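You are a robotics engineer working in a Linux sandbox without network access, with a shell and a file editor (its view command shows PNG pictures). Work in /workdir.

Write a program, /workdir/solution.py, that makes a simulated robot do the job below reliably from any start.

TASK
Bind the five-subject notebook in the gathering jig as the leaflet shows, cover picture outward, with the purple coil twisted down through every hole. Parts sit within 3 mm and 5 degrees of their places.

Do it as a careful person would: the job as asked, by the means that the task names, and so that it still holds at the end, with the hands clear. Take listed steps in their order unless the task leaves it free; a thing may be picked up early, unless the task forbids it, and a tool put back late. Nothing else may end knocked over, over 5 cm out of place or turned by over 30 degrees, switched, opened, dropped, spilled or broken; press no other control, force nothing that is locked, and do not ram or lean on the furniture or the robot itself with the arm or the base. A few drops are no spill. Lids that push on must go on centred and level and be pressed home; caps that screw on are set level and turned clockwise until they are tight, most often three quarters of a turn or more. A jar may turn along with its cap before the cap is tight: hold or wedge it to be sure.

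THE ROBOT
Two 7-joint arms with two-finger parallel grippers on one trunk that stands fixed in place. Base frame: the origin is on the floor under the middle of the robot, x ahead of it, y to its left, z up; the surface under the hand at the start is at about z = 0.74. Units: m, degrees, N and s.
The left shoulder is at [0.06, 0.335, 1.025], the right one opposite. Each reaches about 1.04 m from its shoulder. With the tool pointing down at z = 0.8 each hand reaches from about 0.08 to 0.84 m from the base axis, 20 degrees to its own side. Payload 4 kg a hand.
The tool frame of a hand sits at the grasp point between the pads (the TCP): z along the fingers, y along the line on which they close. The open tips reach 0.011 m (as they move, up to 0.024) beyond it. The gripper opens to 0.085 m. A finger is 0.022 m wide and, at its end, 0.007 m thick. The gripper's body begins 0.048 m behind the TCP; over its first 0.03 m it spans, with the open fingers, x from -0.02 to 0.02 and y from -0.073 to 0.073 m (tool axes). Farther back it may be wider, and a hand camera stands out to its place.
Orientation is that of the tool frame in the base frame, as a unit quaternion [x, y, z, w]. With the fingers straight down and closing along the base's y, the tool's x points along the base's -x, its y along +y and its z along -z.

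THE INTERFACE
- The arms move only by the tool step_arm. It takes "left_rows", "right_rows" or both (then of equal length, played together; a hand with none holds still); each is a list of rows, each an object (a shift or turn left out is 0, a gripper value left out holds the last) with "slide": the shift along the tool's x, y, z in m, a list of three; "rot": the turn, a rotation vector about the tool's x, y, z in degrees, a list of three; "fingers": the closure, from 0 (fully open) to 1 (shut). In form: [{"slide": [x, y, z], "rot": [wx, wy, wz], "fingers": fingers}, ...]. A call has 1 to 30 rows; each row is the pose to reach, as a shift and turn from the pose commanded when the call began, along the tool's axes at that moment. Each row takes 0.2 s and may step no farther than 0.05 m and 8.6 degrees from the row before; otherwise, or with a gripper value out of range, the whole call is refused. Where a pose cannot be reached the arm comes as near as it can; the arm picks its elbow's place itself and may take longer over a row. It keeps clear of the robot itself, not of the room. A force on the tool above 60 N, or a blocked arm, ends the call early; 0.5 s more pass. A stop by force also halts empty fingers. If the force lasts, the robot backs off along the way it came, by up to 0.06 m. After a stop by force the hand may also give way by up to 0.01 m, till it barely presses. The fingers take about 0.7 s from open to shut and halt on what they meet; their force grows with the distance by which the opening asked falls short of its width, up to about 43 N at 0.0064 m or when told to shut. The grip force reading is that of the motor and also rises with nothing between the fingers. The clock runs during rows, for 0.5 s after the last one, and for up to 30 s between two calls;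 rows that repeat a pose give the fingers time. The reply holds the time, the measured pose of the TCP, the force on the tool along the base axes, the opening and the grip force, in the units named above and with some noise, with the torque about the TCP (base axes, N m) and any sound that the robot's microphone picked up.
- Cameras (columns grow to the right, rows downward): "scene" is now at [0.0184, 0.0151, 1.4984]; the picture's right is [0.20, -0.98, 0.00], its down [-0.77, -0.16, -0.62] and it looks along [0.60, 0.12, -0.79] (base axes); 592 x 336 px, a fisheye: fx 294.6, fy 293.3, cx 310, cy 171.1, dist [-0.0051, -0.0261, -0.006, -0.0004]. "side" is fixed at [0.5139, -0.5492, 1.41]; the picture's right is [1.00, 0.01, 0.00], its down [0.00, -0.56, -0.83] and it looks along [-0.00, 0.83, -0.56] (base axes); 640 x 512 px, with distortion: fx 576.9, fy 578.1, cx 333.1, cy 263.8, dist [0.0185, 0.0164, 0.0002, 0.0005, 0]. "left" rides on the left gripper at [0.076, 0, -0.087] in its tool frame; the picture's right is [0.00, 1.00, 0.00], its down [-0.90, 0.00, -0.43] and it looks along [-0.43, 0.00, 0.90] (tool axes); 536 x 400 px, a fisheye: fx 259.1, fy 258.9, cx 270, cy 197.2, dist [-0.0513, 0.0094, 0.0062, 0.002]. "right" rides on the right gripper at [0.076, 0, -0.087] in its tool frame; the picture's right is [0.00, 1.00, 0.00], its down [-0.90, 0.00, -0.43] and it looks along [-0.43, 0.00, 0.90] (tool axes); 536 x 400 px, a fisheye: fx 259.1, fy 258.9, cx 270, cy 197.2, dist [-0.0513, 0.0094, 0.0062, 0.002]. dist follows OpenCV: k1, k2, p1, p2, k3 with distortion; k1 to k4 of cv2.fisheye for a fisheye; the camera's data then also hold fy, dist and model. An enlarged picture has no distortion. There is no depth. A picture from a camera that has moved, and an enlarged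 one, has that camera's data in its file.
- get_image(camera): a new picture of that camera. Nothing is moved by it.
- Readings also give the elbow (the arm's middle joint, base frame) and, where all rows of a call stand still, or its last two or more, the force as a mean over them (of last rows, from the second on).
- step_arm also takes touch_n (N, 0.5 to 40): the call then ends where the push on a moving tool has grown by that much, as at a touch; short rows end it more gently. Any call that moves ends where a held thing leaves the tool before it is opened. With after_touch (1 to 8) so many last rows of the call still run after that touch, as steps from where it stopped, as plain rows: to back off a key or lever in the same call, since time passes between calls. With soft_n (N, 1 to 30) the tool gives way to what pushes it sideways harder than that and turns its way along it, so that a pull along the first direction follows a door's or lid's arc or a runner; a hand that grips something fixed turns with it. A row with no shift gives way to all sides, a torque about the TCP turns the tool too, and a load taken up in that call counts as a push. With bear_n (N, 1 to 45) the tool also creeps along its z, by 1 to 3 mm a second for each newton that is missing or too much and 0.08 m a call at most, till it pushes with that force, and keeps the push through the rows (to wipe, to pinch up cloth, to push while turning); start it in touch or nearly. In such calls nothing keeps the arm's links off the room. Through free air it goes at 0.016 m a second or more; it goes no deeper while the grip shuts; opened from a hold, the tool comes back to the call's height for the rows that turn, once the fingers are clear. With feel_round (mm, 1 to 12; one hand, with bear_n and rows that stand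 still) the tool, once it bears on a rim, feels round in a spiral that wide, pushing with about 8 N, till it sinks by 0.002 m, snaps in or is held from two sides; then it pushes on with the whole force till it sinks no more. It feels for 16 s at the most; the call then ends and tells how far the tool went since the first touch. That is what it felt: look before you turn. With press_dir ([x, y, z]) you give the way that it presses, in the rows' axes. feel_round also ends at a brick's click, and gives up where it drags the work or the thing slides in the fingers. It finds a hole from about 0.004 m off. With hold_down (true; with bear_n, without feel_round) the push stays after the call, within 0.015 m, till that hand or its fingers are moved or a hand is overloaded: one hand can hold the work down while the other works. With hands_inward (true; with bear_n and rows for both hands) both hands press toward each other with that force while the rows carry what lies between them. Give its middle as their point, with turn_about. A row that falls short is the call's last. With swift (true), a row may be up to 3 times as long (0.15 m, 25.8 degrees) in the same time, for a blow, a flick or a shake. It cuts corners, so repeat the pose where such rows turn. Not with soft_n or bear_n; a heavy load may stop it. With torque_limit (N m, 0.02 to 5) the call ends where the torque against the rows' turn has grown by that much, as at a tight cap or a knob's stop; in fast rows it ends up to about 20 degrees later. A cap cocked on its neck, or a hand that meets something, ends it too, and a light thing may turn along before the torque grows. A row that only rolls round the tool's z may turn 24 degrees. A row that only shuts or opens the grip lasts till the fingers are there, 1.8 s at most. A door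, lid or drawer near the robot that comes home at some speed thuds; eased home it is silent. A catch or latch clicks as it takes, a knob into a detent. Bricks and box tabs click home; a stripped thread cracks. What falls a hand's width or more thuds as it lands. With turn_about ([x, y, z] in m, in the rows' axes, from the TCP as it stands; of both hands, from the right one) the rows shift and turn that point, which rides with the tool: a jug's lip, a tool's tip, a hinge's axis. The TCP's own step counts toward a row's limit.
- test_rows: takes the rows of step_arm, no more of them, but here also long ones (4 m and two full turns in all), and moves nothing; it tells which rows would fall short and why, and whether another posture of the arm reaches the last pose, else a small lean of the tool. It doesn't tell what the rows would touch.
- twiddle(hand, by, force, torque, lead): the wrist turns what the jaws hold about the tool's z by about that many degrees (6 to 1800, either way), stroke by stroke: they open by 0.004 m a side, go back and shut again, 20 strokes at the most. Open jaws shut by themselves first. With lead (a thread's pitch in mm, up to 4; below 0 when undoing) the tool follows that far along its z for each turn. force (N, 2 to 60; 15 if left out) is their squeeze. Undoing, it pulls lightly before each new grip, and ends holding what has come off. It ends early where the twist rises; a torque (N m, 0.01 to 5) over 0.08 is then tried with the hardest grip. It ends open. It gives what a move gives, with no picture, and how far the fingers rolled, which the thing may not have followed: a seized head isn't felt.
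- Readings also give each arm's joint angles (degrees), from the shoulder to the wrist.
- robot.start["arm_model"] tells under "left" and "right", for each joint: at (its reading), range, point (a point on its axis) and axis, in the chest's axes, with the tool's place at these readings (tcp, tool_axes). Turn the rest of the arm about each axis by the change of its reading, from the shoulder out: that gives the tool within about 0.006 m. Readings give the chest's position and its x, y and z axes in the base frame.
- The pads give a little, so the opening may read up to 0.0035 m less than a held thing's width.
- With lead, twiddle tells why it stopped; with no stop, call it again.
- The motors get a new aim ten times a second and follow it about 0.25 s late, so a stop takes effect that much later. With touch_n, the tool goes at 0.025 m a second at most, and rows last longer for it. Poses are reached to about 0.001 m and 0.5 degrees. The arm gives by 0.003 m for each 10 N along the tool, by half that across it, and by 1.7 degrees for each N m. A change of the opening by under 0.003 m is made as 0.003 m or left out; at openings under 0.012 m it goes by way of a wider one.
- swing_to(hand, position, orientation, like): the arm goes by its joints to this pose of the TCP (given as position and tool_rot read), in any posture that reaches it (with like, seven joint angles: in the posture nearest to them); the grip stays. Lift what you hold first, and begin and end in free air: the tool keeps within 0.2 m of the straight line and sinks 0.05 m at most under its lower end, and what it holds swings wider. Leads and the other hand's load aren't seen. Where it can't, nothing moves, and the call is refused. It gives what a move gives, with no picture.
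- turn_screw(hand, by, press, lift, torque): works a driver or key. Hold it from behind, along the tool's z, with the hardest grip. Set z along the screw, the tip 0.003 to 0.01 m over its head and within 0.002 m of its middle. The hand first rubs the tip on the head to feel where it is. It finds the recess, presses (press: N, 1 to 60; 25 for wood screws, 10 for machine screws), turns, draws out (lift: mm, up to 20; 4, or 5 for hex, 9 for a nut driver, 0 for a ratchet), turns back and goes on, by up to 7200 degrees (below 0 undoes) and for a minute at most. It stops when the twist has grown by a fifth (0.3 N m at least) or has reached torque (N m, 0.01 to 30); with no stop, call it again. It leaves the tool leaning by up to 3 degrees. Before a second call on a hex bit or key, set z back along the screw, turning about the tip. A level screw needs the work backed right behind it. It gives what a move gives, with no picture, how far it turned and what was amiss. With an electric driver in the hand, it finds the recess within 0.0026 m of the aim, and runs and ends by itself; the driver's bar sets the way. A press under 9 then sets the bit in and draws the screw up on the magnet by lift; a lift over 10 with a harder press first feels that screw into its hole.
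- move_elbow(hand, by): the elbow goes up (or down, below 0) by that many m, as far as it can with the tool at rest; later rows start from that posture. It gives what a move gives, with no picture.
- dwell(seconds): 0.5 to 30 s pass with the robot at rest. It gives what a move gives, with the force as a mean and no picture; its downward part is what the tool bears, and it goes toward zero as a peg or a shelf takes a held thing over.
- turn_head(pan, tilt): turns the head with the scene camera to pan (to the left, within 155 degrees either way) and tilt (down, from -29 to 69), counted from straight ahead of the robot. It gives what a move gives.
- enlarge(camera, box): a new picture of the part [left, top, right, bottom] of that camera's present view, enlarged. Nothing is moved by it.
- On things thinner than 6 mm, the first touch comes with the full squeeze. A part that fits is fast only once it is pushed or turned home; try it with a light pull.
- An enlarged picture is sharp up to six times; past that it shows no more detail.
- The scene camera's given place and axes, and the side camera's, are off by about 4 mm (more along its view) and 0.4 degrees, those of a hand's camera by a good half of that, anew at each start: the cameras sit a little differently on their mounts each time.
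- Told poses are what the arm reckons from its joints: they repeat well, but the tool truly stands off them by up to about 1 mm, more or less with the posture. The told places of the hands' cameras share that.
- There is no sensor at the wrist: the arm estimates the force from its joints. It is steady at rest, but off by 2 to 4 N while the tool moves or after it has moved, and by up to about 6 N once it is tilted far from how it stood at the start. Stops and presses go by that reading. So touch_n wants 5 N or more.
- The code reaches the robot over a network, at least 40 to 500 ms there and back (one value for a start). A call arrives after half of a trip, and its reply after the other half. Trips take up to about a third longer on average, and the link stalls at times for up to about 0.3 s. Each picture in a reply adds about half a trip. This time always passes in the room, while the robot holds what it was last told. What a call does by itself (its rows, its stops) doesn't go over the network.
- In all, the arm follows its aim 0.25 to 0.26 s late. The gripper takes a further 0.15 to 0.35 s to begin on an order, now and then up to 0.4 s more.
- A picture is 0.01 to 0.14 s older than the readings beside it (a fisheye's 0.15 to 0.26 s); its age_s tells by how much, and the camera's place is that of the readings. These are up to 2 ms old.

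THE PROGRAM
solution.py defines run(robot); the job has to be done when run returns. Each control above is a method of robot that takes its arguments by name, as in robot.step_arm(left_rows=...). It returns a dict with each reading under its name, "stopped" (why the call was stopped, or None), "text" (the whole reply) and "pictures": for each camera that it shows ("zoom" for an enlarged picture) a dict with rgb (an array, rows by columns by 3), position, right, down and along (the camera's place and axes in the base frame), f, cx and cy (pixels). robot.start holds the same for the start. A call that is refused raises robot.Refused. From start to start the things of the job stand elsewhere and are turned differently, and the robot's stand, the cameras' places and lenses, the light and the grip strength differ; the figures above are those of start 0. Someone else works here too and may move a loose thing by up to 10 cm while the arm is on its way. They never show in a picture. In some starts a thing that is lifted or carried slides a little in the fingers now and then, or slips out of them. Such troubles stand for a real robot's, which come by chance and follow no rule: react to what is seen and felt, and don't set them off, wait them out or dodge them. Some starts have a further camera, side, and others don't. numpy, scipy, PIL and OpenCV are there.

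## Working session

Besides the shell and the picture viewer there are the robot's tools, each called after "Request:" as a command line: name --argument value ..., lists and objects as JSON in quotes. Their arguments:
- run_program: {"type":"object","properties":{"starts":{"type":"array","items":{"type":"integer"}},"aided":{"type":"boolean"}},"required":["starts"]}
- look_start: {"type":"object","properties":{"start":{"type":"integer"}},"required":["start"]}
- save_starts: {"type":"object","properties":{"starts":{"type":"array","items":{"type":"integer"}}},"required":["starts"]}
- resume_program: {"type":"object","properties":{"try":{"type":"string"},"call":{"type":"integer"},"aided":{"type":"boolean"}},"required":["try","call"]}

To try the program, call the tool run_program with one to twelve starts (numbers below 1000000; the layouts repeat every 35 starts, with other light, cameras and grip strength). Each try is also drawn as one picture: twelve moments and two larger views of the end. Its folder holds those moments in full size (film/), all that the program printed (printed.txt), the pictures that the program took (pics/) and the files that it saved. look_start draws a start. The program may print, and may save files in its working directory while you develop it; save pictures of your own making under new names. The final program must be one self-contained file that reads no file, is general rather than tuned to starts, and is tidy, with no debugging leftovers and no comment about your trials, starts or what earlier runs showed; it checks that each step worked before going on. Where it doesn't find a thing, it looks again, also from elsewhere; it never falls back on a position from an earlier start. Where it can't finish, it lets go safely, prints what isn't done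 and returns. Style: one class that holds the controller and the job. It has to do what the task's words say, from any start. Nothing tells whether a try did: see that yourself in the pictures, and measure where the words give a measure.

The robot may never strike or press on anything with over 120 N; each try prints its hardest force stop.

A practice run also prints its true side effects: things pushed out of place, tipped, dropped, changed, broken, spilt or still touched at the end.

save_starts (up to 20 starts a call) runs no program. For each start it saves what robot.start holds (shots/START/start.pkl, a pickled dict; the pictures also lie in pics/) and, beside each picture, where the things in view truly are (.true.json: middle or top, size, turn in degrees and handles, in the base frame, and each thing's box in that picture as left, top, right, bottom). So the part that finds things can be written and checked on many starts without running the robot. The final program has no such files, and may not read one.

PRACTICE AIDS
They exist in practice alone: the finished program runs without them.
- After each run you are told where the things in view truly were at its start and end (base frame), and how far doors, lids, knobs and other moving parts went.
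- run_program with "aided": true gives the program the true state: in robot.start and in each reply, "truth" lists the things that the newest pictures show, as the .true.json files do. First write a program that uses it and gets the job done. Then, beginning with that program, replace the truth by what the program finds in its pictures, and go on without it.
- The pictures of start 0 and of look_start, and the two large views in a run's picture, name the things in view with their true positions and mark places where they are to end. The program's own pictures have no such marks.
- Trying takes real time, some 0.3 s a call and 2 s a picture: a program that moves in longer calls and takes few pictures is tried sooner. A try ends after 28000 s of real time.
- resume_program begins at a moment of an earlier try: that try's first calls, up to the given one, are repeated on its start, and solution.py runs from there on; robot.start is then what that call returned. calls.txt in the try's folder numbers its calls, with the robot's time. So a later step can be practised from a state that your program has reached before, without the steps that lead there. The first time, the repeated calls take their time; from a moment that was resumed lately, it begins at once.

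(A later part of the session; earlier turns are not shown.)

```bash
cd /workdir && cat src/50_gather.py src/52_recover.py
```

```text
    # ------------------------------------------------------------ gathering the sheets

    @staticmethod
    def way_out(place, tilt):
        """The poses that a sheet would have in the hand: twice above the rack, then where it is
        gripped, and on its way up. Tilting it forward spares the arm some reach."""
        gripped = place @ turn(y=-min(tilt / 5, 6))
        above = [gripped @ shift(x, 0, HEIGHT + z) @ turn(y=-tilt * share) @ shift(z=-HEIGHT)
                 for x, z, share in ((-0.02, 0.09, 0.5), (0, 0.03, 0.25))]
        return above + [gripped, gripped @ shift(z=0.018) @ turn(y=-tilt / 8),
                        gripped @ shift(0.001, 0, 0.06) @ turn(y=-tilt / 4),
                        place @ shift(-0.02, 0, 0.185) @ turn(y=-tilt)]

    def way_in(self, name, hand, tilt, lean):
        """The poses of a sheet from high above the pocket down the face of the stack, then those of
        the hand's retreat. While the pocket has play, it is set down with its top held forward,
        which leaves room for the rear finger; the last ones are let go with it above the stack."""
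        face = -sum(THICKNESS[other] for other in self.gathered) - 0.0007
        play = POCKET_DEPTH + face - THICKNESS[name]
        most = max((tilt - 10) / 4, 6.5 * (play > 0.007))
        low = BITE + (-0.0105 if play > 0.007 else 0.003 + 0.011 * abs(np.sin(np.radians(lean))))

        def tilt_at(z):
            return min(most, 0.75 * np.degrees(np.arctan2(play, FRONT_WALL - 0.008 - z)))

        last = min(6.5, tilt_at(low))
        return [self.jigs[hand] @ POCKET @ shift(x, 0.002, z) @ turn(y=-angle) for x, z, angle in (
            (-0.04, 0.175, tilt), (face - 0.003, 0.085, most + 3), (face, 0.066, most),
            (face, 0.04, tilt_at(0.04)), (face, low, last),
            (face - 0.025 * np.radians(last), low + 0.025, last), (-0.01, 0.13, tilt))]

    def plan_sheet(self, name, place):
        """Chooses the hand, its posture, its grasp and the tilt with which a sheet is carried, and
        the lean of that grasp in the sheet's plane; None where it is out of reach."""
        leans = (0, 5, 10, 15, 22, 30, 45, 60, -15, -30, -45, -60)
        options = sorted(itertools.product(HANDS, leans, (1, -1), (15, 30, 45)),
                         key=lambda option: abs(option[1]) + option[3])
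        limits = ((0.012, 0.715), (0.005, 0.729))
        for limit, (hand, lean, camera_side, tilt) in itertools.product(limits, options):
            grasp = edge_grasp(name, lean, camera_side)
            if lean * camera_side < 20:
                poses = self.way_out(place, tilt) + self.way_in(name, hand, tilt, lean)
                joints = self.plan(hand, [pose @ grasp for pose in poses], 0.042, (name, "stack"),
                                   *limit)
                if joints is not None:
                    print('plan',name,hand,lean,camera_side,tilt,np.degrees(joints).round()) #dev
                    return hand, joints, grasp, tilt, lean
        return None

    def holds_sheet(self, hand):
        return 0.001 < self.opening(hand) < 0.004

    def grip_sheet(self, name, place, hand, joints, grasp, tilt):
        """Grips a sheet by its top edge, looking at it twice on the way down. Returns where it
        stood, or None where it has to be tried anew."""
        self.park(HANDS[hand == "left"])
        self.travel(hand, joints)
        self.grip(hand, 0.042)
        above = self.aim[hand]
        for step, options in ((1, {}), (2, {"step": 0.005, "touch_n": 8})):
            earlier, place = place, self.find_sheet(name, hand)
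            distance, angle = apart(earlier, place)
            if distance > 0.008 or angle > 5 or not self.move(
                    hand, self.way_out(place, tilt)[step] @ grasp, **options):
                break
        else:
            self.grip(hand, 0)
            show(self,hand,'shut') #dev
            if self.holds_sheet(hand):
                return place
            self.grip(hand, 0.042)
        print("MISSED",name); show(self,hand,"missed") #dev
        self.move(hand, above)
        return None

    def slide_rack(self, side, length):
        """Draws a rack that much nearer by the foremost of its sheets; below 0, pushes it back."""
        name = min((name for name in self.waiting if self.waiting[name][0] == side),
                   key=self.waiting.get)
        place = self.find_sheet(name)
        plan = self.plan_sheet(name, place)
        if plan is None or self.drawn[side] + length > 0.14:
            raise RuntimeError("the %s rack is out of reach" % side)
        hand, joints, grasp, tilt, _ = plan
        place = self.grip_sheet(name, place, hand, joints, grasp, tilt)
        if place is not None:
            earlier = self.racks[side]
            play = 0.006 if length > 0 else -0.001           # of the sheet's foot in its slot
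            pull = shift(*(-(length + play) * earlier[:3, 0]))
            tipped = place @ turn(y=-6) @ grasp
            self.move(hand, tipped, pull @ tipped, step=0.003, touch_n=12)
            show(self,hand,'pulled') #dev
            pull = shift(*(self.aim[hand] - tipped)[:3, 3] + play * earlier[:3, 0])
            self.place_rack(side, pull @ earlier)
            self.move(hand, pull @ place @ turn(y=-3) @ grasp, step=0.005)
            self.grip(hand, 0.042)
            self.move(hand, *[pull @ pose @ grasp for pose in self.way_out(place, tilt)[1::-1]])
            self.park(hand)
            self.find_sheet(name)
            self.drawn[side] -= (inv(earlier) @ self.racks[side])[0, 3]
            print('DRAWN',round(self.drawn[side],4),mm(inv(earlier) @ self.racks[side])[[0,1,5]]) #dev

    def restore_racks(self):
        """Pushes back a rack that has been drawn far from its place."""
        for side in HANDS * 3:
            if self.drawn[side] > 0.032 and any(rack == side for rack, _ in self.waiting.values()):
                self.slide_rack(side, 0.02 - self.drawn[side])

    def take_sheet(self, name):
        """Lifts a sheet out of its rack and carries it over the jig. Returns the hand, the grasp,
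        the tilt and the lean, or None where it has to be tried anew."""
        place = self.find_sheet(name)
        plan = self.plan_sheet(name, place)
        if plan is None:
            return self.slide_rack(self.waiting[name][0], 0.02)
        hand, joints, grasp, tilt, lean = plan
        place = self.grip_sheet(name, place, hand, joints, grasp, tilt)
        if place is None:
            return None
        poses = [pose @ grasp for pose in
                 self.way_out(place, tilt)[2:] + self.way_in(name, hand, tilt, lean)[:2]]
        rows = (between(poses[0], poses[1:2], 0.006, 7) + between(poses[1], poses[2:3], 0.015, 7)
                + between(poses[2], poses[3:], 0.03, 7) + poses[-1:])
        if self.follow(hand, rows) and self.holds_sheet(hand):
            return hand, grasp, tilt, lean
        print("LOST",name); show(self,hand,"lost"); print(self.reading['text'][:300]); self.truth(); self.note([self.zoom('scene',box(.4,.8,-.15,.52,.74,.9)),self.look(hand)],[]) #dev
        self.note_loss(hand)
        if self.see_sheet(name, least=0.55) is None:
            del self.waiting[name]
        return None

    def note_loss(self, hand):
        """Notes where a hand has lost its sheet, and takes it out of the way."""
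        self.lost = self.tool(hand)[:3, 3]
        self.grip(hand, 0.042)
        self.move(hand, shift(z=max(0, 1.0 - self.aim[hand][2, 3])) @ self.aim[hand])
        self.park(hand)

    def see_held(self, name, hand, grasp):
        """Measures how a sheet hangs in the fingers, and gives the tool's pose in its axes."""
        form = joined((SHEETS[name], inv(grasp)))
        shot = self.zoom("scene", moved(self.tool(hand), form["points"]))
        offsets, guesses = lattice(0.001, 0.015, 0, 0.018) @ self.tool(hand)[:3, :3].T, []
        for swung in (0, -3, 3, -6, 6, -10, 10):
            pose = self.tool(hand) @ turn(y=swung)
            best = offsets[agreement(shot, body(form, pose), offsets).argmax()]
            guesses += [body(form, start, (3, 0.3, 3, 1, 4, 1))
                        for start in (pose, shift(*best) @ pose)]
        sheet = best_fit([shot], guesses, [body(JIG, self.jig)], (8, 5, 3, 2, 1.2, 0.8))[0]
        print(' held',mm(inv(self.tool(hand))@sheet['pose']),'%.2f'%sheet['support']); self.note([shot],[sheet]) #dev
        if sheet["support"] < 0.35:
            return grasp
        return grasp @ inv(sheet["pose"]) @ self.tool(hand)

    def put_sheet(self, name, hand, grasp, tilt, lean):
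        """Lets a sheet down into the pocket, in front of the others."""
        over, mouth, inside, down, off, away = self.way_in(name, hand, tilt, lean)[1:]
        for again in range(3):
            if again:
                self.move(hand, self.aim[hand] @ inv(grasp) @ shift(z=0.02) @ grasp, over @ grasp,
                          step=0.01)
            grasp = self.see_held(name, hand, grasp)
            self.move(hand, over @ grasp, step=0.01)
            self.move(hand, mouth @ grasp, inside @ grasp, down @ grasp, step=0.005, touch_n=8)
            show(self,hand,'in %.1f'%(1000*apart(self.aim[hand], down @ grasp)[0])) #dev
            if apart(self.aim[hand], down @ grasp)[0] < 0.004:
                break
        self.grip(hand, 0.013)
        self.move(hand, self.aim[hand] @ inv(down @ grasp) @ off @ grasp, step=0.01)
        self.move(hand, away @ grasp)
        self.waiting.pop(name, None)
        self.gathered.append(name)
        for _ in range(3):
            if self.see_stack()[4] > -np.radians(5):
                return
            before, near = [shift(x) @ down @ shift(z=-0.012) @ grasp for x in (-0.055, -0.002)]
            self.move(hand, shift(z=0.07) @ before, before, opening=0)
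            self.move(hand, near, step=0.005, touch_n=8)
            self.move(hand, before, shift(z=0.07) @ before, away @ grasp)
        raise RuntimeError("the %s sheet does not lie against the others" % name)

    def see_stack(self):
        """How far the front sheet is off its place in the pocket, as the scene camera sees it."""
        name = self.gathered[-1]
        place = self.jig @ POCKET @ shift(-sum(THICKNESS[other] for other in self.gathered[:-1]))
        for hand in HANDS + (None,):
            shot = self.zoom("scene", moved(place, box(-0.04, 0, -0.06, 0.08, 0, 0.17)))
            guesses = [body(SHEETS[name], place @ shift(y=y) @ turn(y=-tilt), (1, 5, 1, 1, 3, 1))
                       for y in (0.002, 0.008, 0.014, 0.02) for tilt in (-3, 2, 8, 14)]
            sheet = next((sheet for sheet in best_fit([shot], guesses, [body(JIG, self.jig)])
                          if self.looks_like(name, shot, sheet["pose"], self.gathered)), None)
            if sheet: print(' stack',mm(inv(place)@sheet['pose']),'%.2f'%sheet['support'],(colour_of(shot,sheet['pose'])-self.colours[name]).round(2)) #dev
            self.note([shot],[sheet] if sheet else []); self.truth() #dev
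            if sheet and sheet["support"] > 0.5:
                return untwist(inv(place) @ sheet["pose"])
            if hand:
                self.park(hand)
        raise RuntimeError("the %s sheet is not seen in the pocket" % name)

    def gather(self):
        """Stands the sheets in the pocket in the leaflet's order."""
        for name in ORDER:
            for _ in range(12):
                plan = self.take_sheet(name) if name in self.waiting else self.pick_up(name)
                if plan:
                    break
            else:
                raise RuntimeError("the %s sheet could not be taken" % name)
            self.put_sheet(name, *plan)
            self.restore_racks()

    def plan_tamp(self):
        """A posture above the stack's left edge, and the tool's pose with the shut fingertips on
        that edge, in the axes of the pocket."""
        for lean, camera_side in itertools.product((25, 35, 18), (1, -1)):
            tool = (shift(-STACK / 2, WIDTH / 2, 0.05) @ turn(x=-lean)
                    @ frame((0, 0.011, TIP), (0, camera_side, 0), (0, 0, -1)))
            poses = [self.jig @ POCKET @ shift(*offset) @ tool for offset in (
                (0, 0.04, 0.11), (0, 0.028, 0), (0.005, 0, 0), (-0.005, 0, 0))]
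            joints = self.plan("left", poses, 0, ("stack", "jig"), 0.002)
            if joints is not None:
                print('tamp',lean,camera_side) #dev
                return joints, tool
        raise RuntimeError("there is no room to square the stack")

    def square_stack(self):
        """Pushes the sheets over to the fence with the fingertips, which lines up the holes. The
        first push feels for the fence; the others stop just short, so as not to squeeze them."""
        self.park("right")
        joints, tool = self.plan_tamp()
        pocket = self.jig @ POCKET
        for _ in range(5):
            self.travel("left", joints)
            self.grip("left", 0)
            above, home = self.aim["left"], None
            for x in (0, 0.005, -0.005):
                beside = pocket @ shift(x, 0.028) @ tool
                self.move("left", beside, step=0.02, touch_n=8)
                self.move("left", pocket @ shift(x, 0.003) @ tool, step=0.004, touch_n=8)
                if home is None:
                    self.move("left", pocket @ shift(x, -0.002) @ tool, step=0.0005, touch_n=5)
                    home = (inv(pocket) @ self.tool("left") - tool)[1, 3] + 0.0007
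                    self.move("left", pocket @ shift(x, 0.003) @ tool, step=0.0005)
                else:
                    self.move("left", pocket @ shift(x, home) @ tool, step=0.0005, touch_n=5)
                    print('tamp at',round(1000*home,2),round(1000*(inv(pocket) @ self.tool("left") - tool)[1, 3],2)) #dev
                self.move("left", beside, step=0.01)
                self.truth() #dev
            self.move("left", above, step=0.02)
            if self.see_edge() < 0.0013:
                return
            print('AGAIN tamp') #dev
        raise RuntimeError("the stack could not be squared")

    def see_edge(self):
        """How far the sheet that is most out of line stands off the fence."""
        edge = self.jig @ POCKET @ shift(-STACK / 2, WIDTH / 2)
        self.look_from("left", [self.viewpoint(moved(edge, (0, 0, 0.1)), 0.25, 0, dip, roll)
                                for dip in (30, 40) for roll in (0, 60, -60, 180)])
        shot = self.zoom("left", moved(edge, box(0, 0, -0.11, 0.04, -0.03, HEIGHT)))
        jig = body(JIG, self.jig, (2, 2, 2, 0.3, 0.3, 0.3))
        fit([shot], [jig], (4, 3, 2, 1.2, 0.8, 0.6), [body(sheet_shape(STACK), self.jig @ POCKET)])
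        edge = jig["pose"] @ inv(self.jig) @ edge
        print('edgejig',mm(inv(self.jig)@jig['pose']),round(jig['support'],2)) #dev
        offsets = np.arange(-0.003, 0.027, 0.0002)
        grid = np.array([[(0, y, z) for y in offsets] for z in np.linspace(0.065, 0.135, 30)])
        tone = sampled(shot["tones"], pixels(shot, moved(inv(shot["eye"]) @ edge, grid)))
        change = np.median(np.linalg.norm(tone[:, 2:] - tone[:, :-2], axis=2), axis=0)
        peaks = (change[1:-1] > 0.07) & (change[1:-1] >= np.maximum(change[:-2], change[2:]))
        print('edge',(1000*offsets[2:-2][peaks]).round(1),change[1:-1][peaks].round(2),round(np.median(change),3)); self.note([shot],[jig]) #dev
        return offsets[2:-2][peaks].max() if peaks.any() else np.inf

    # ------------------------------------------------------------ picking up a fallen sheet

    def place_fallen(self, name, colour, shots, middle):
        """The pose of a fallen sheet that shows that colour near middle, or None."""
        others = [self.racks[side] @ slot_place(slot) for side, slot in self.waiting.values()]
        others.append(self.jig @ POCKET @ shift(-STACK / 2))
        sheet = body(shape([box(-THICKNESS[name], 0, -WIDTH / 2, WIDTH / 2, 0, HEIGHT)]),
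                     hunt(shots, colour, middle, others), (6, 6, 6, 5, 5, 5))
        screens = [self.rack_body(side) for side in HANDS]
        for side, rack in zip(HANDS, screens):
            rack["solids"] += [planes_of(box(*bounds, place)) for place, bounds in walls(side)]
        fit(shots, [sheet], (8, 6, 4, 3, 2, 1.2, 0.8), screens + [body(JIG, self.jig)])
        centre = shift(-THICKNESS[name] / 2, 0, HEIGHT / 2)
        poses = [sheet["pose"] @ centre @ turn(*flip) @ inv(centre) for flip in 180 * np.eye(4, 3)]
        holes, faces = sum(np.array([hallmarks(shot, name, pose) for pose in poses])
                           for shot in shots).T
        faces += 0.005 * np.array(poses)[:, 2, 2]        # where both are alike, its top is up
        pose = poses[np.where(holes > 0.25 * holes.max(), faces, -np.inf).argmax()]
        middle = moved(pose, [(0, 0, HEIGHT / 2)])
        print(' marks',holes.round(2),faces.round(2)); print(' fallen',middle.round(3)[0],round(np.degrees(np.arccos(-pose[2,0]))),round(sheet['support'],2)) #dev
        seen = sheet["support"] > 0.45 and holes.max() > max(0.03, 5 * holes.min())
        return pose if seen and not taken(middle, [pose[:3, 0]], others) else None

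    def plan_delivery(self, name, hand, lean, camera_side):
        """The posture above the jig from which a hand can put a sheet in with that grasp, then the
        grasp, the tilt and the lean; None where it cannot."""
        grasp = edge_grasp(name, lean, camera_side)
        for tilt in (15, 30) if lean * camera_side < 20 else ():
            way = [pose @ grasp for pose in self.way_in(name, hand, tilt, lean)]
            above = self.plan(hand, way, 0.042, ("stack", "fallen"))
            if above is not None:
                return above, grasp, tilt, lean
        return None

    def plan_handover(self, name, giver, pinch):
        """The postures in which two hands meet to pass a sheet on from that pinch, and the plan of
        its delivery; None where there are none."""
        taker = HANDS[giver == "left"]
        spins = Rotation.random(8000, 0).as_matrix()
        spins = spins[np.abs(spins[:, :, 0] @ self.lens["scene"]["along"]) > 0.6]    # in plain view
        for lean, camera_side in itertools.product((0, -30, 30, -45, 45, -60), (1, -1)):
            grasp = edge_grasp(name, lean, camera_side)
            room = room_left(balls_at(pinch, hand_balls(0.02)), (),
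                             balls_at(grasp, hand_balls(0.03)))
            delivery = room > 0.005 and self.plan_delivery(name, taker, lean, camera_side)
            if not delivery:
                continue
            strain = sum(np.linalg.norm(MEETING + spins @ moved(pose, (0, 0, -WRIST))
                                        - self.arms[hand]["points"][1] - (0.3, 0, 0.2), axis=1) ** 2
                         for hand, pose in ((giver, pinch), (taker, grasp)))
            for spin in spins[np.argsort(strain)[:100:5]]:
                place = frame(MEETING, spin[:, 0], spin[:, 2])
                ways = {giver: [place @ pinch, place @ pinch @ shift(z=-0.06)],
                        taker: [place @ grasp @ shift(z=-0.06), place @ grasp]}
                met = [self.plan(hand, way, 0.03, margin=0.04) for hand, way in ways.items()]
                if all(joints is not None and joints[3] < np.radians(122) for joints in met):
                    print(' handover',taker,lean,camera_side,np.degrees(met).round()) #dev
                    return met, delivery
        return None

    def pinches(self, name):
        """The ways to pinch the fallen sheet for which the hand has room, the easiest first: the
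        tool's way to the edge, its opening, its grasp and, at the top edge, lean and camera side."""
        blocks = [part for kind, parts in self.obstacles().items() if kind != "fallen"
                  for part in parts]
        options = []
        for edge, share, lean, camera_side, pitch in itertools.product(
                (0, 90, 180, 270), range(-3, 4), range(-60, 61, 15), (1, -1), range(-60, 61, 10)):
            along = share / 3 * ((HEIGHT if edge % 180 else WIDTH) / 2 - BITE)
            tool = self.fallen @ edge_grasp(name, lean, camera_side, edge, along, pitch)
            opening = max(0.02, 0.005 + 2 * BITE * abs(np.sin(np.radians(pitch))))
            room = room_left(balls_at(tool, hand_balls(opening)), blocks)
            if room > 0.001:
                outward = -(self.fallen @ edge_grasp(name, 0, 1, edge, 0, pitch))[:3, 2]
                out = shift(*(0.07 * outward)) @ tool
                direct = edge == share == 0 and (lean, camera_side)
                cost = (max(abs(pitch), 3 * abs(pitch) - 60) + abs(lean) / 5
                        - 1500 * min(room, 0.012) - 25 * bool(direct))
                options.append((cost, [shift(z=max(0.08, 1 - out[2, 3])) @ out, out, tool], opening,
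                                edge_grasp(name, lean, camera_side, edge, along), direct))
        print(' options',len(options)) #dev
        return [option[1:] for option in sorted(options, key=lambda option: option[0])]

    def plan_pinch(self, name):
        """Chooses a hand and a pinch. Returns the hand, its posture, its way, its opening, its
        grasp, the postures of a handover if it takes one, and the plan of the delivery."""
        for (way, opening, pinch, direct), hand in itertools.product(self.pinches(name), HANDS):
            joints = self.plan(hand, way, opening, ("fallen",), 0.001)
            if joints is None:
                continue
            delivery = direct and self.plan_delivery(name, hand, *direct)
            onward = (None, delivery) if delivery else self.plan_handover(name, hand, pinch)
            if onward:
                print(' pinch',hand,direct,mm(inv(way[2])@self.fallen@pinch)[3:],moved(pinch,(0,0,TIP)).round(3),way[2][:3,2].round(2),np.degrees(joints).round()) #dev
                return (hand, joints, way, opening, pinch) + onward
        raise RuntimeError("the fallen %s sheet has no free edge within reach" % name)

    def find_fallen(self, name):
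        """Looks for a sheet below where it was dropped, and then farther about."""
        hand = "left" if self.lost[1] > 0.1 else "right"
        for aside in ((0, 0), (0.08, 0), (-0.08, 0)):
            middle = np.r_[self.lost[:2] + aside, TABLE + 0.05]
            around = middle + box(-0.15, 0.15, -0.12, 0.12, -0.03, 0.06)
            shots = self.look_round(hand, middle, around) + [self.zoom("scene", around)]
            for colour in [name] + ["white"] * (name == "cover"):        # its back is white
                self.fallen = self.place_fallen(name, colour, shots, middle)
                self.log.append(dict(fallen=shots,pose=self.fallen,middle=middle,name=name)); self.note(shots,[body(SHEETS[name],self.fallen)] if self.fallen is not None else []); self.truth() #dev
                if self.fallen is not None:
                    return
        raise RuntimeError("the %s sheet has fallen and was not found" % name)

    def carry(self, hand, grasp, joints):
        """Swings an arm with a sheet to a posture, and tells whether it still holds it."""
        self.loads = {hand: sheet_balls(grasp)}
        try:
            if self.holds_sheet(hand):
                self.travel(hand, joints)
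        except RuntimeError:
            if self.holds_sheet(hand):
                raise
        self.loads = {}
        if self.holds_sheet(hand):
            return True
        print("LOST again"); show(self,hand,"lost") #dev
        self.note_loss(hand)
        return False

    def hand_over(self, name, giver, pinch, meeting, grasp):
        """Lets the other hand take the sheet by its top edge, and returns that hand."""
        taker = HANDS[giver == "left"]
        goal = self.tool(giver) @ inv(self.see_held(name, giver, pinch)) @ grasp
        self.grip(taker, 0.03)
        self.travel(taker, meeting)
        self.move(taker, goal @ shift(z=-0.04))
        if self.move(taker, goal, step=0.005, touch_n=8):
            self.grip(taker, 0)
        show(self,taker,'taken'); show(self,giver,'giver'); self.note([self.zoom('scene',moved(goal,box(-.1,.1,-.1,.1,-.05,.17)))],[]) #dev
        if not self.holds_sheet(taker):
            raise RuntimeError("the %s sheet could not be passed to the other hand" % name)
        self.grip(giver, 0.02)
        self.move(giver, self.aim[giver] @ shift(z=-0.06), step=0.015)
        self.loads = {taker: sheet_balls(grasp)}
        self.park(giver)
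        return taker

    def pick_up(self, name):
        """Draws a fallen sheet out by a free edge, passes it to the other hand unless that is its
        top edge, and carries it over the jig. Returns what take_sheet does."""
        self.find_fallen(name)
        hand, joints, (above, out, tool), opening, pinch, met, delivery = self.plan_pinch(name)
        ready, grasp, tilt, lean = delivery
        self.grip(hand, opening)
        self.travel(hand, joints)
        if self.move(hand, out, step=0.02, touch_n=10):
            self.move(hand, tool, step=0.004, touch_n=8)
        show(self,hand,'at %.1f'%(1000*apart(self.aim[hand],tool)[0])); self.note([self.zoom('scene',moved(tool,box(-.12,.12,-.12,.12,-.1,.12))),self.look(hand)],[]) #dev
        self.grip(hand, 0)
        show(self,hand,'pinched') #dev
        self.move(hand, out, step=0.005)
        self.move(hand, above, step=0.015)
        show(self,hand,'lifted'); self.truth() #dev
        self.fallen = None
        if met:
            if not self.carry(hand, pinch, met[0]):
                return None
            hand = self.hand_over(name, hand, pinch, met[1], grasp)
        if not self.carry(hand, grasp, ready):
            return None
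        self.move(hand, self.way_in(name, hand, tilt, lean)[1] @ grasp)
        return hand, grasp, tilt, lean
```

```bash
cd /workdir && cat src/dev.py src/z5.py src/z7.py src/70_run.py; ls runs/051_start95 runs/048_start223; tail -5 runs/051_start95/calls.txt; tail -30 runs/051_start95/log.txt
```

```text
import pickle
np.set_printoptions(precision=4, suppress=True, linewidth=170)
def show(b, h, tag=''):
    l=b.reading; print(tag,h[0],l['time_s'],l[h+'_position'],'F',l[h+'_contact_force'],'T',l[h+'_ft_torque'],'w',l[h+'_gripper_width'],'j7',l[h+'_joint angles'][6],l['stopped'] or '')
def mm(M): v=untwist(M); return np.round(np.r_[v[:3]*1000,np.degrees(v[3:])],2)
def overlay(shots, things, name=None, screens=(), scale=1.3):
    ims=[]
    for s in shots:
        im=cv2.resize(np.ascontiguousarray(s['rgb'][:,:,::-1]),None,fx=scale,fy=scale,interpolation=cv2.INTER_CUBIC); im=(255*(im/255.)**.75).astype(np.uint8)
        for t,c in zip(things,[(0,0,255),(0,255,0),(0,255,255),(255,0,255),(255,255,0)]*3):
            for u,v in (in_view(s,s['eye'],t,list(things)+list(screens))[1]+.5)*scale-.5: cv2.circle(im,(int(u+.5),int(v+.5)),1,c,-1)
        ims.append(im)
    H=max(i.shape[0] for i in ims); M=np.concatenate([np.pad(i,((0,H-i.shape[0]),(0,0),(0,0))) for i in ims],1)
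    if name: cv2.imwrite(name,M)
    return M
def dump(name,obj):
    def strip(o):
        if isinstance(o,dict): return {k:strip(v) for k,v in o.items() if k!='tones'}
        if isinstance(o,(list,tuple)): return [strip(v) for v in o]
        return o
    pickle.dump(strip(obj),open(name,'wb'))
def undump(name):
    def fill(o):
        if isinstance(o,dict):
            o={k:fill(v) for k,v in o.items()}
            if 'jpg' in o: o['rgb']=cv2.imdecode(o.pop('jpg'),1)
            if 'rgb' in o: o['tones']=tones(o['rgb'])
        elif isinstance(o,list): o=[fill(v) for v in o]
        return o
    return fill(pickle.load(open(name,'rb')))
def resumed(robot,start):
    st=pickle.load(open(f'/workdir/shots/{start}/start.pkl','rb')); s=dict(robot.start); s['arm_model']=st['arm_model']; s['pictures']=st['pictures']
    class R:
        Refused=robot.Refused
        def __getattr__(_,k): return getattr(robot,k)
    r=R(); r.start=s; return Binder(r)
def truth(r): print('   T',[(u['name'][:5],u['centre'],u['yaw'],u['tilt']) for u in r['truth'] if u['size'][1] in(.148,.171)])
def tr(r): print('   T',' '.join('(%d %d %d|%d %d)'%(u['centre'][0]*1000+.5-550,u['centre'][1]*1000+.5-189,u['centre'][2]*1000+.5-843,u['yaw']+90,u['tilt']) for u in r['truth'] if u['size'][1] in(.148,.171)))
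def sheet_of(ims,name,cols=4):
    ims=[cv2.resize(i,(500,500)) for i in ims]; ims+=[0*ims[0]]*(-len(ims)%cols)
    cv2.imwrite(name,np.concatenate([np.concatenate(ims[k:k+cols],1) for k in range(0,len(ims),cols)],0)[:,:,::-1])
def load_shot(b,f):
    import json; d=json.load(open(f[:-4]+'.json')); d['rgb']=np.ascontiguousarray(cv2.imread(f)[:,:,::-1]); cam=f.split('_')[-1][:-4]
    return b.shot(cam if cam!='zoom' else d.get('camera',b.zcam),d)

Binder.log=[]; Binder.count=0
def _note(self,shots,things,screens=()):
    self.count+=1; cv2.imwrite('n%03d.jpg'%self.count,overlay(shots,things,screens=screens,scale=1)); print('   [n%03d t%.0f]'%(self.count,self.reading['time_s']))
def _truth(self):
    T=self.robot.get_image(camera='scene').get('truth')
    if not T: return
    J=shift(round((self.jig[0,3]-.008)/.05)*.05+.008,round((self.jig[1,3]+.008)/.05)*.05-.008,.74)@POCKET; out=[]
    for u in T:
        if u['size'][1] in(.148,.171):
            p=moved(inv(J),u['centre'])*1000-(0,0,74)
            if abs(p[1])<100 or u['tilt'] not in (80,92): out.append('%s(%.1f %.1f %.1f|%d %d)'%(u['name'][0],*p,u['yaw']+90,u['tilt']))
    print('   T',' '.join(out))
Binder.note=_note; Binder.truth=_truth
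STATE='aim lens mount jig jigs racks waiting colours gathered coil'.split()
def save_state(b,name='state.pkl'): dump(name,{k:v for k,v in b.__dict__.items() if k not in('robot','reading')})
def load_state(robot,f):
    b=Binder.__new__(Binder); b.__dict__.update(undump(f)); b.robot=robot; b.reading=robot.start; return b
import builtins
say=builtins.print
if not globals().get('OFFLINE') and not __import__('os').path.exists('/workdir/src/10_head.py') or __import__('os').getcwd()!='/workdir':
    def print(*a,**k):
        with open('log.txt','a') as f: say(*a,**k,file=f)
        if a and isinstance(a[0],str) and a[0].strip()[:4].isupper() and len(a[0].strip())>3: say(*a,**k)
def keep(b,name):
    log,b.log=b.log,[]
    if name!='survey': dump(name+'_log.pkl',log)
    b.last={k:v for k,v in b.reading.items() if k not in('pictures','truth')}; save_state(b,name+'.pkl'); print('saved',name,b.reading['time_s'])

import sys
_follow=Binder.follow
def _f(self,hand,poses,opening=None,**o):
    fr=sys._getframe(1)
    if fr.f_code.co_name=='take_sheet' and fr.f_locals['name'] in Binder.todrop:
        name=fr.f_locals['name']; Binder.todrop.remove(name); rng=Binder.rng
        r=int(rng.integers(9,13) if rng.random()<1 else rng.integers(13,len(poses)-4))
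        _follow(self,hand,poses[:r]+poses[r-1:r]); self.grip(hand,0.005)
        print('DROP',name,hand,r,len(poses),self.reading['time_s']); keep(self,'lost%d'%ORDER.index(name)); return False
    return _follow(self,hand,poses,opening,**o)
Binder.follow=_f
def run(robot):
    b=Binder(robot); b.survey(); Binder.rng=rng=np.random.default_rng(int(abs(b.jig[0,3]*1e7+b.racks['left'][0,3]*1e6)))
    Binder.todrop=[n for n in ORDER if rng.random()<.6]; strays=0
    for name in ORDER:
        if not Binder.todrop: break
        try:
            fell=False
            for _ in range(5):
                fell|=name not in b.waiting
                plan=b.take_sheet(name) if name in b.waiting else b.pick_up(name)
                if plan: break
            else: raise RuntimeError('five times')
            b.put_sheet(name,*plan)
            if fell: print('DONE',name,b.reading['time_s'])
        except (RuntimeError,robot.Refused) as e:
            print('SETBACK',e,b.reading['time_s']); b.truth(); keep(b,'bad%d'%ORDER.index(name)); strays+=1
            if strays>1 or 'fallen' not in str(e): break
            b.fallen=None
    keep(b,'end')

def run(robot):
    b=load_state(robot,'/workdir/runs/051_start57/end.pkl'); hand='left'; name='yellow'; tilt=30; lean=10
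    b.aim={h:b.tool(h) for h in HANDS}; b.gathered=list(ORDER[:4])
    grasp=edge_grasp(name,lean,1); place=b.tool(hand)@inv(grasp)@turn(y=6)
    poses=[p@grasp for p in b.way_out(place,tilt)[2:]+b.way_in(name,hand,tilt,lean)[:2]]
    rows=between(poses[0],poses[1:2],0.006,7)+between(poses[1],poses[2:3],0.015,7)+between(poses[2],poses[3:],0.03,7)
    ims=[]
    def pic(k):
        show(b,hand,'ROWS %d'%k); ims.append(b.zoom('scene',moved(place,box(-.05,.2,-.1,.1,-.02,.2)))['rgb']); ims.append(b.zoom(hand,moved(place,box(-.03,.03,-.06,.06,-.01,.05)))['rgb'])
    pic(0); k=0
    for n in (len(rows),):
        b.follow(hand,rows[k:n]); k=n; pic(n)
    sheet_of(ims,'lift.png')

    # ------------------------------------------------------------ the job

    def lower(self, hand):
        """Lowers what a hand still holds till it touches, as far as the arm has room."""
        for depth in np.arange(self.aim[hand][2, 3] - TABLE, 0, -0.01):
            low = shift(z=-depth) @ self.aim[hand]
            postures = self.play(hand, self.joints(hand), [low])
            if postures and self.room(hand, postures, 0.042) > 0:
                self.move(hand, low, step=0.01, touch_n=5)
                return

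    def withdraw(self):
        """Lets go and takes the hands clear."""
        self.loads = {}
        for hand in HANDS:
            if self.holds_sheet(hand):
                self.lower(hand)
            if self.opening(hand) > 0.001:
                self.grip(hand, max(0.042, self.opening(hand)))
            if self.tool(hand)[2, 3] < 1:
                self.move(hand, self.aim[hand] @ shift(z=-0.06), step=0.015, touch_n=10)
        for hand in HANDS:
            self.park(hand)

    def bind(self):
        """Does the steps of the job; whatever stops one of them, the hands are taken clear."""
        steps = {"finding the things": self.survey, "gathering the sheets": self.gather,
                 "twisting the coil in": self.thread, "the last check": self.finish}
        for number, step in enumerate(steps.values()):
            try:
                step()
                keep(self,step.__name__) #dev
            except Exception as reason:
                print("Not done: %s (%s)." % (", ".join(list(steps)[number:]), reason))
                print("SETBACK",reason,self.reading['time_s']); print(__import__('traceback').format_exc()); keep(self,'end') #dev
                break
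        else:
            print("The notebook is bound.")
        try:
            self.withdraw()
        except (RuntimeError, self.robot.Refused) as reason:
            print("The hands could not be parked (%s)." % reason)
            print("NOPARK",reason) #dev


def run(robot):
    Binder(robot).bind()
    say(([l for l in open('log.txt') if l.startswith('   T')] or [''])[-1].strip()) #dev
runs/048_start223:
bad1.pkl
bad1_log.pkl
bad2.pkl
bad2_log.pkl
calls.txt
end.pkl
end_log.pkl
film
film.png
log.txt
lost0.pkl
lost0_log.pkl
lost1.pkl
lost1_log.pkl
lost2.pkl
lost2_log.pkl
n001.jpg
n002.jpg
n003.jpg
n004.jpg
n005.jpg
n006.jpg
n007.jpg
n008.jpg
n009.jpg
n010.jpg
n011.jpg
n012.jpg
n013.jpg
n014.jpg
n015.jpg
n016.jpg
n017.jpg
n018.jpg
n019.jpg
n020.jpg
n021.jpg
n022.jpg
n023.jpg
n024.jpg
pics
printed.txt
solution.py

runs/051_start95:
calls.txt
end.pkl
end_log.pkl
film
film.png
log.txt
n001.jpg
n002.jpg
n003.jpg
n004.jpg
n005.jpg
n006.jpg
n007.jpg
n008.jpg
n009.jpg
n010.jpg
n011.jpg
n012.jpg
n013.jpg
n014.jpg
n015.jpg
n016.jpg
n017.jpg
n018.jpg
n019.jpg
n020.jpg
n021.jpg
n022.jpg
n023.jpg
n024.jpg
n025.jpg
n026.jpg
n027.jpg
n028.jpg
n029.jpg
n030.jpg
n031.jpg
n032.jpg
n033.jpg
n034.jpg
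n035.jpg
n036.jpg
n037.jpg
n038.jpg
n039.jpg
n040.jpg
n041.jpg
n042.jpg
n043.jpg
n044.jpg
n045.jpg
n046.jpg
n047.jpg
n048.jpg
n049.jpg
n050.jpg
n051.jpg
n052.jpg
n053.jpg
n054.jpg
n055.jpg
n056.jpg
n057.jpg
n058.jpg
n059.jpg
n060.jpg
n061.jpg
n062.jpg
n063.jpg
n064.jpg
n065.jpg
n066.jpg
n067.jpg
pics
printed.txt
solution.py
318 788.5 s enlarge
319 791.5 s get_image
320 793.7 s step_arm
321 795.3 s step_arm
322 795.7 s enlarge
   [n062 t713]
 find cover left rack [-2.56  0.15  0.01] 0.47 sheet [-0.5   3.46 -0.07  0.17  0.25  0.04] 0.66 True
   [n063 t716]
shut l 722.4 [0.7053, 0.3524, 0.9096] F [0.1, -2.8, 0.6] T [0.29, -0.04, 0.08] w 0.0019 j7 -82.0 
LOST cover
lost l 725.1 [0.6813, 0.3532, 0.999] F [-2.4, 0.8, 2.1] T [-0.08, -0.17, 0.16] w 0.0 j7 -80.5 stopped in row 9 (left hand): the held thing left the tool; the commanded pose is now the measured one
time_s: 725.1
left_position: [0.6813, 0.3532, 0.999]
left_tool_rot: [0.73, 0.679, 0.013, 0.076]
left_contact_force: [-2.4, 0.8, 2.1]
left_ft_torque: [-0.08, -0.17, 0.16]
left_gripper_width: 0.0
left_gripper_force: 16.3
left_joint angles: [-6.3, 40.6, -2.4, 56.7, -4.4, 76.0, -80.5]
left_elbow: [0.331
   T b(-1.1 1.1 -0.5|0 80) p(-3.0 2.1 -0.8|0 80) p(-5.2 1.1 -0.2|0 80) p(-8.1 1.1 -0.7|0 80) p(-10.3 3.1 -0.1|0 80) p(-13.2 3.1 -0.6|0 80) f(46.9 191.1 -30.6|-3 20)
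   [n064 t725]
 find cover None rack [-0.32  0.31  0.9 ] 0.40 sheet [-0.    0.39  0.    0.01  0.05  0.04] 0.12 True
   [n065 t734]
 marks [0.02 0.73 0.02 0.71] [ 2.18 -2.18 -2.17  2.18]
 fallen [0.712 0.33  0.806] 20 0.99
   [n066 t788]
   T b(-1.1 1.1 -0.5|0 80) p(-3.0 2.1 -0.8|0 80) p(-5.2 1.1 -0.2|0 80) p(-8.1 1.1 -0.7|0 80) p(-10.3 3.1 -0.1|0 80) p(-13.2 3.1 -0.6|0 80) f(46.9 191.1 -30.6|-3 20)
 options 90
SETBACK the fallen cover sheet has no free edge within reach
RACKS [array([-35.5 ,  -9.3 ,   0.02]), array([  1.52, -11.62,  -0.25])] 788.1
saved end 788.1
 coil None [ 1.99 -2.05  0.13 -0.24 -2.72 10.39] [0.87 0.86 0.85 0.56 0.4  0.34 0.25 0.21]
   [n067 t795]
COIL [ 1.99 -2.05  0.13 -0.24 -2.72 10.39]
```

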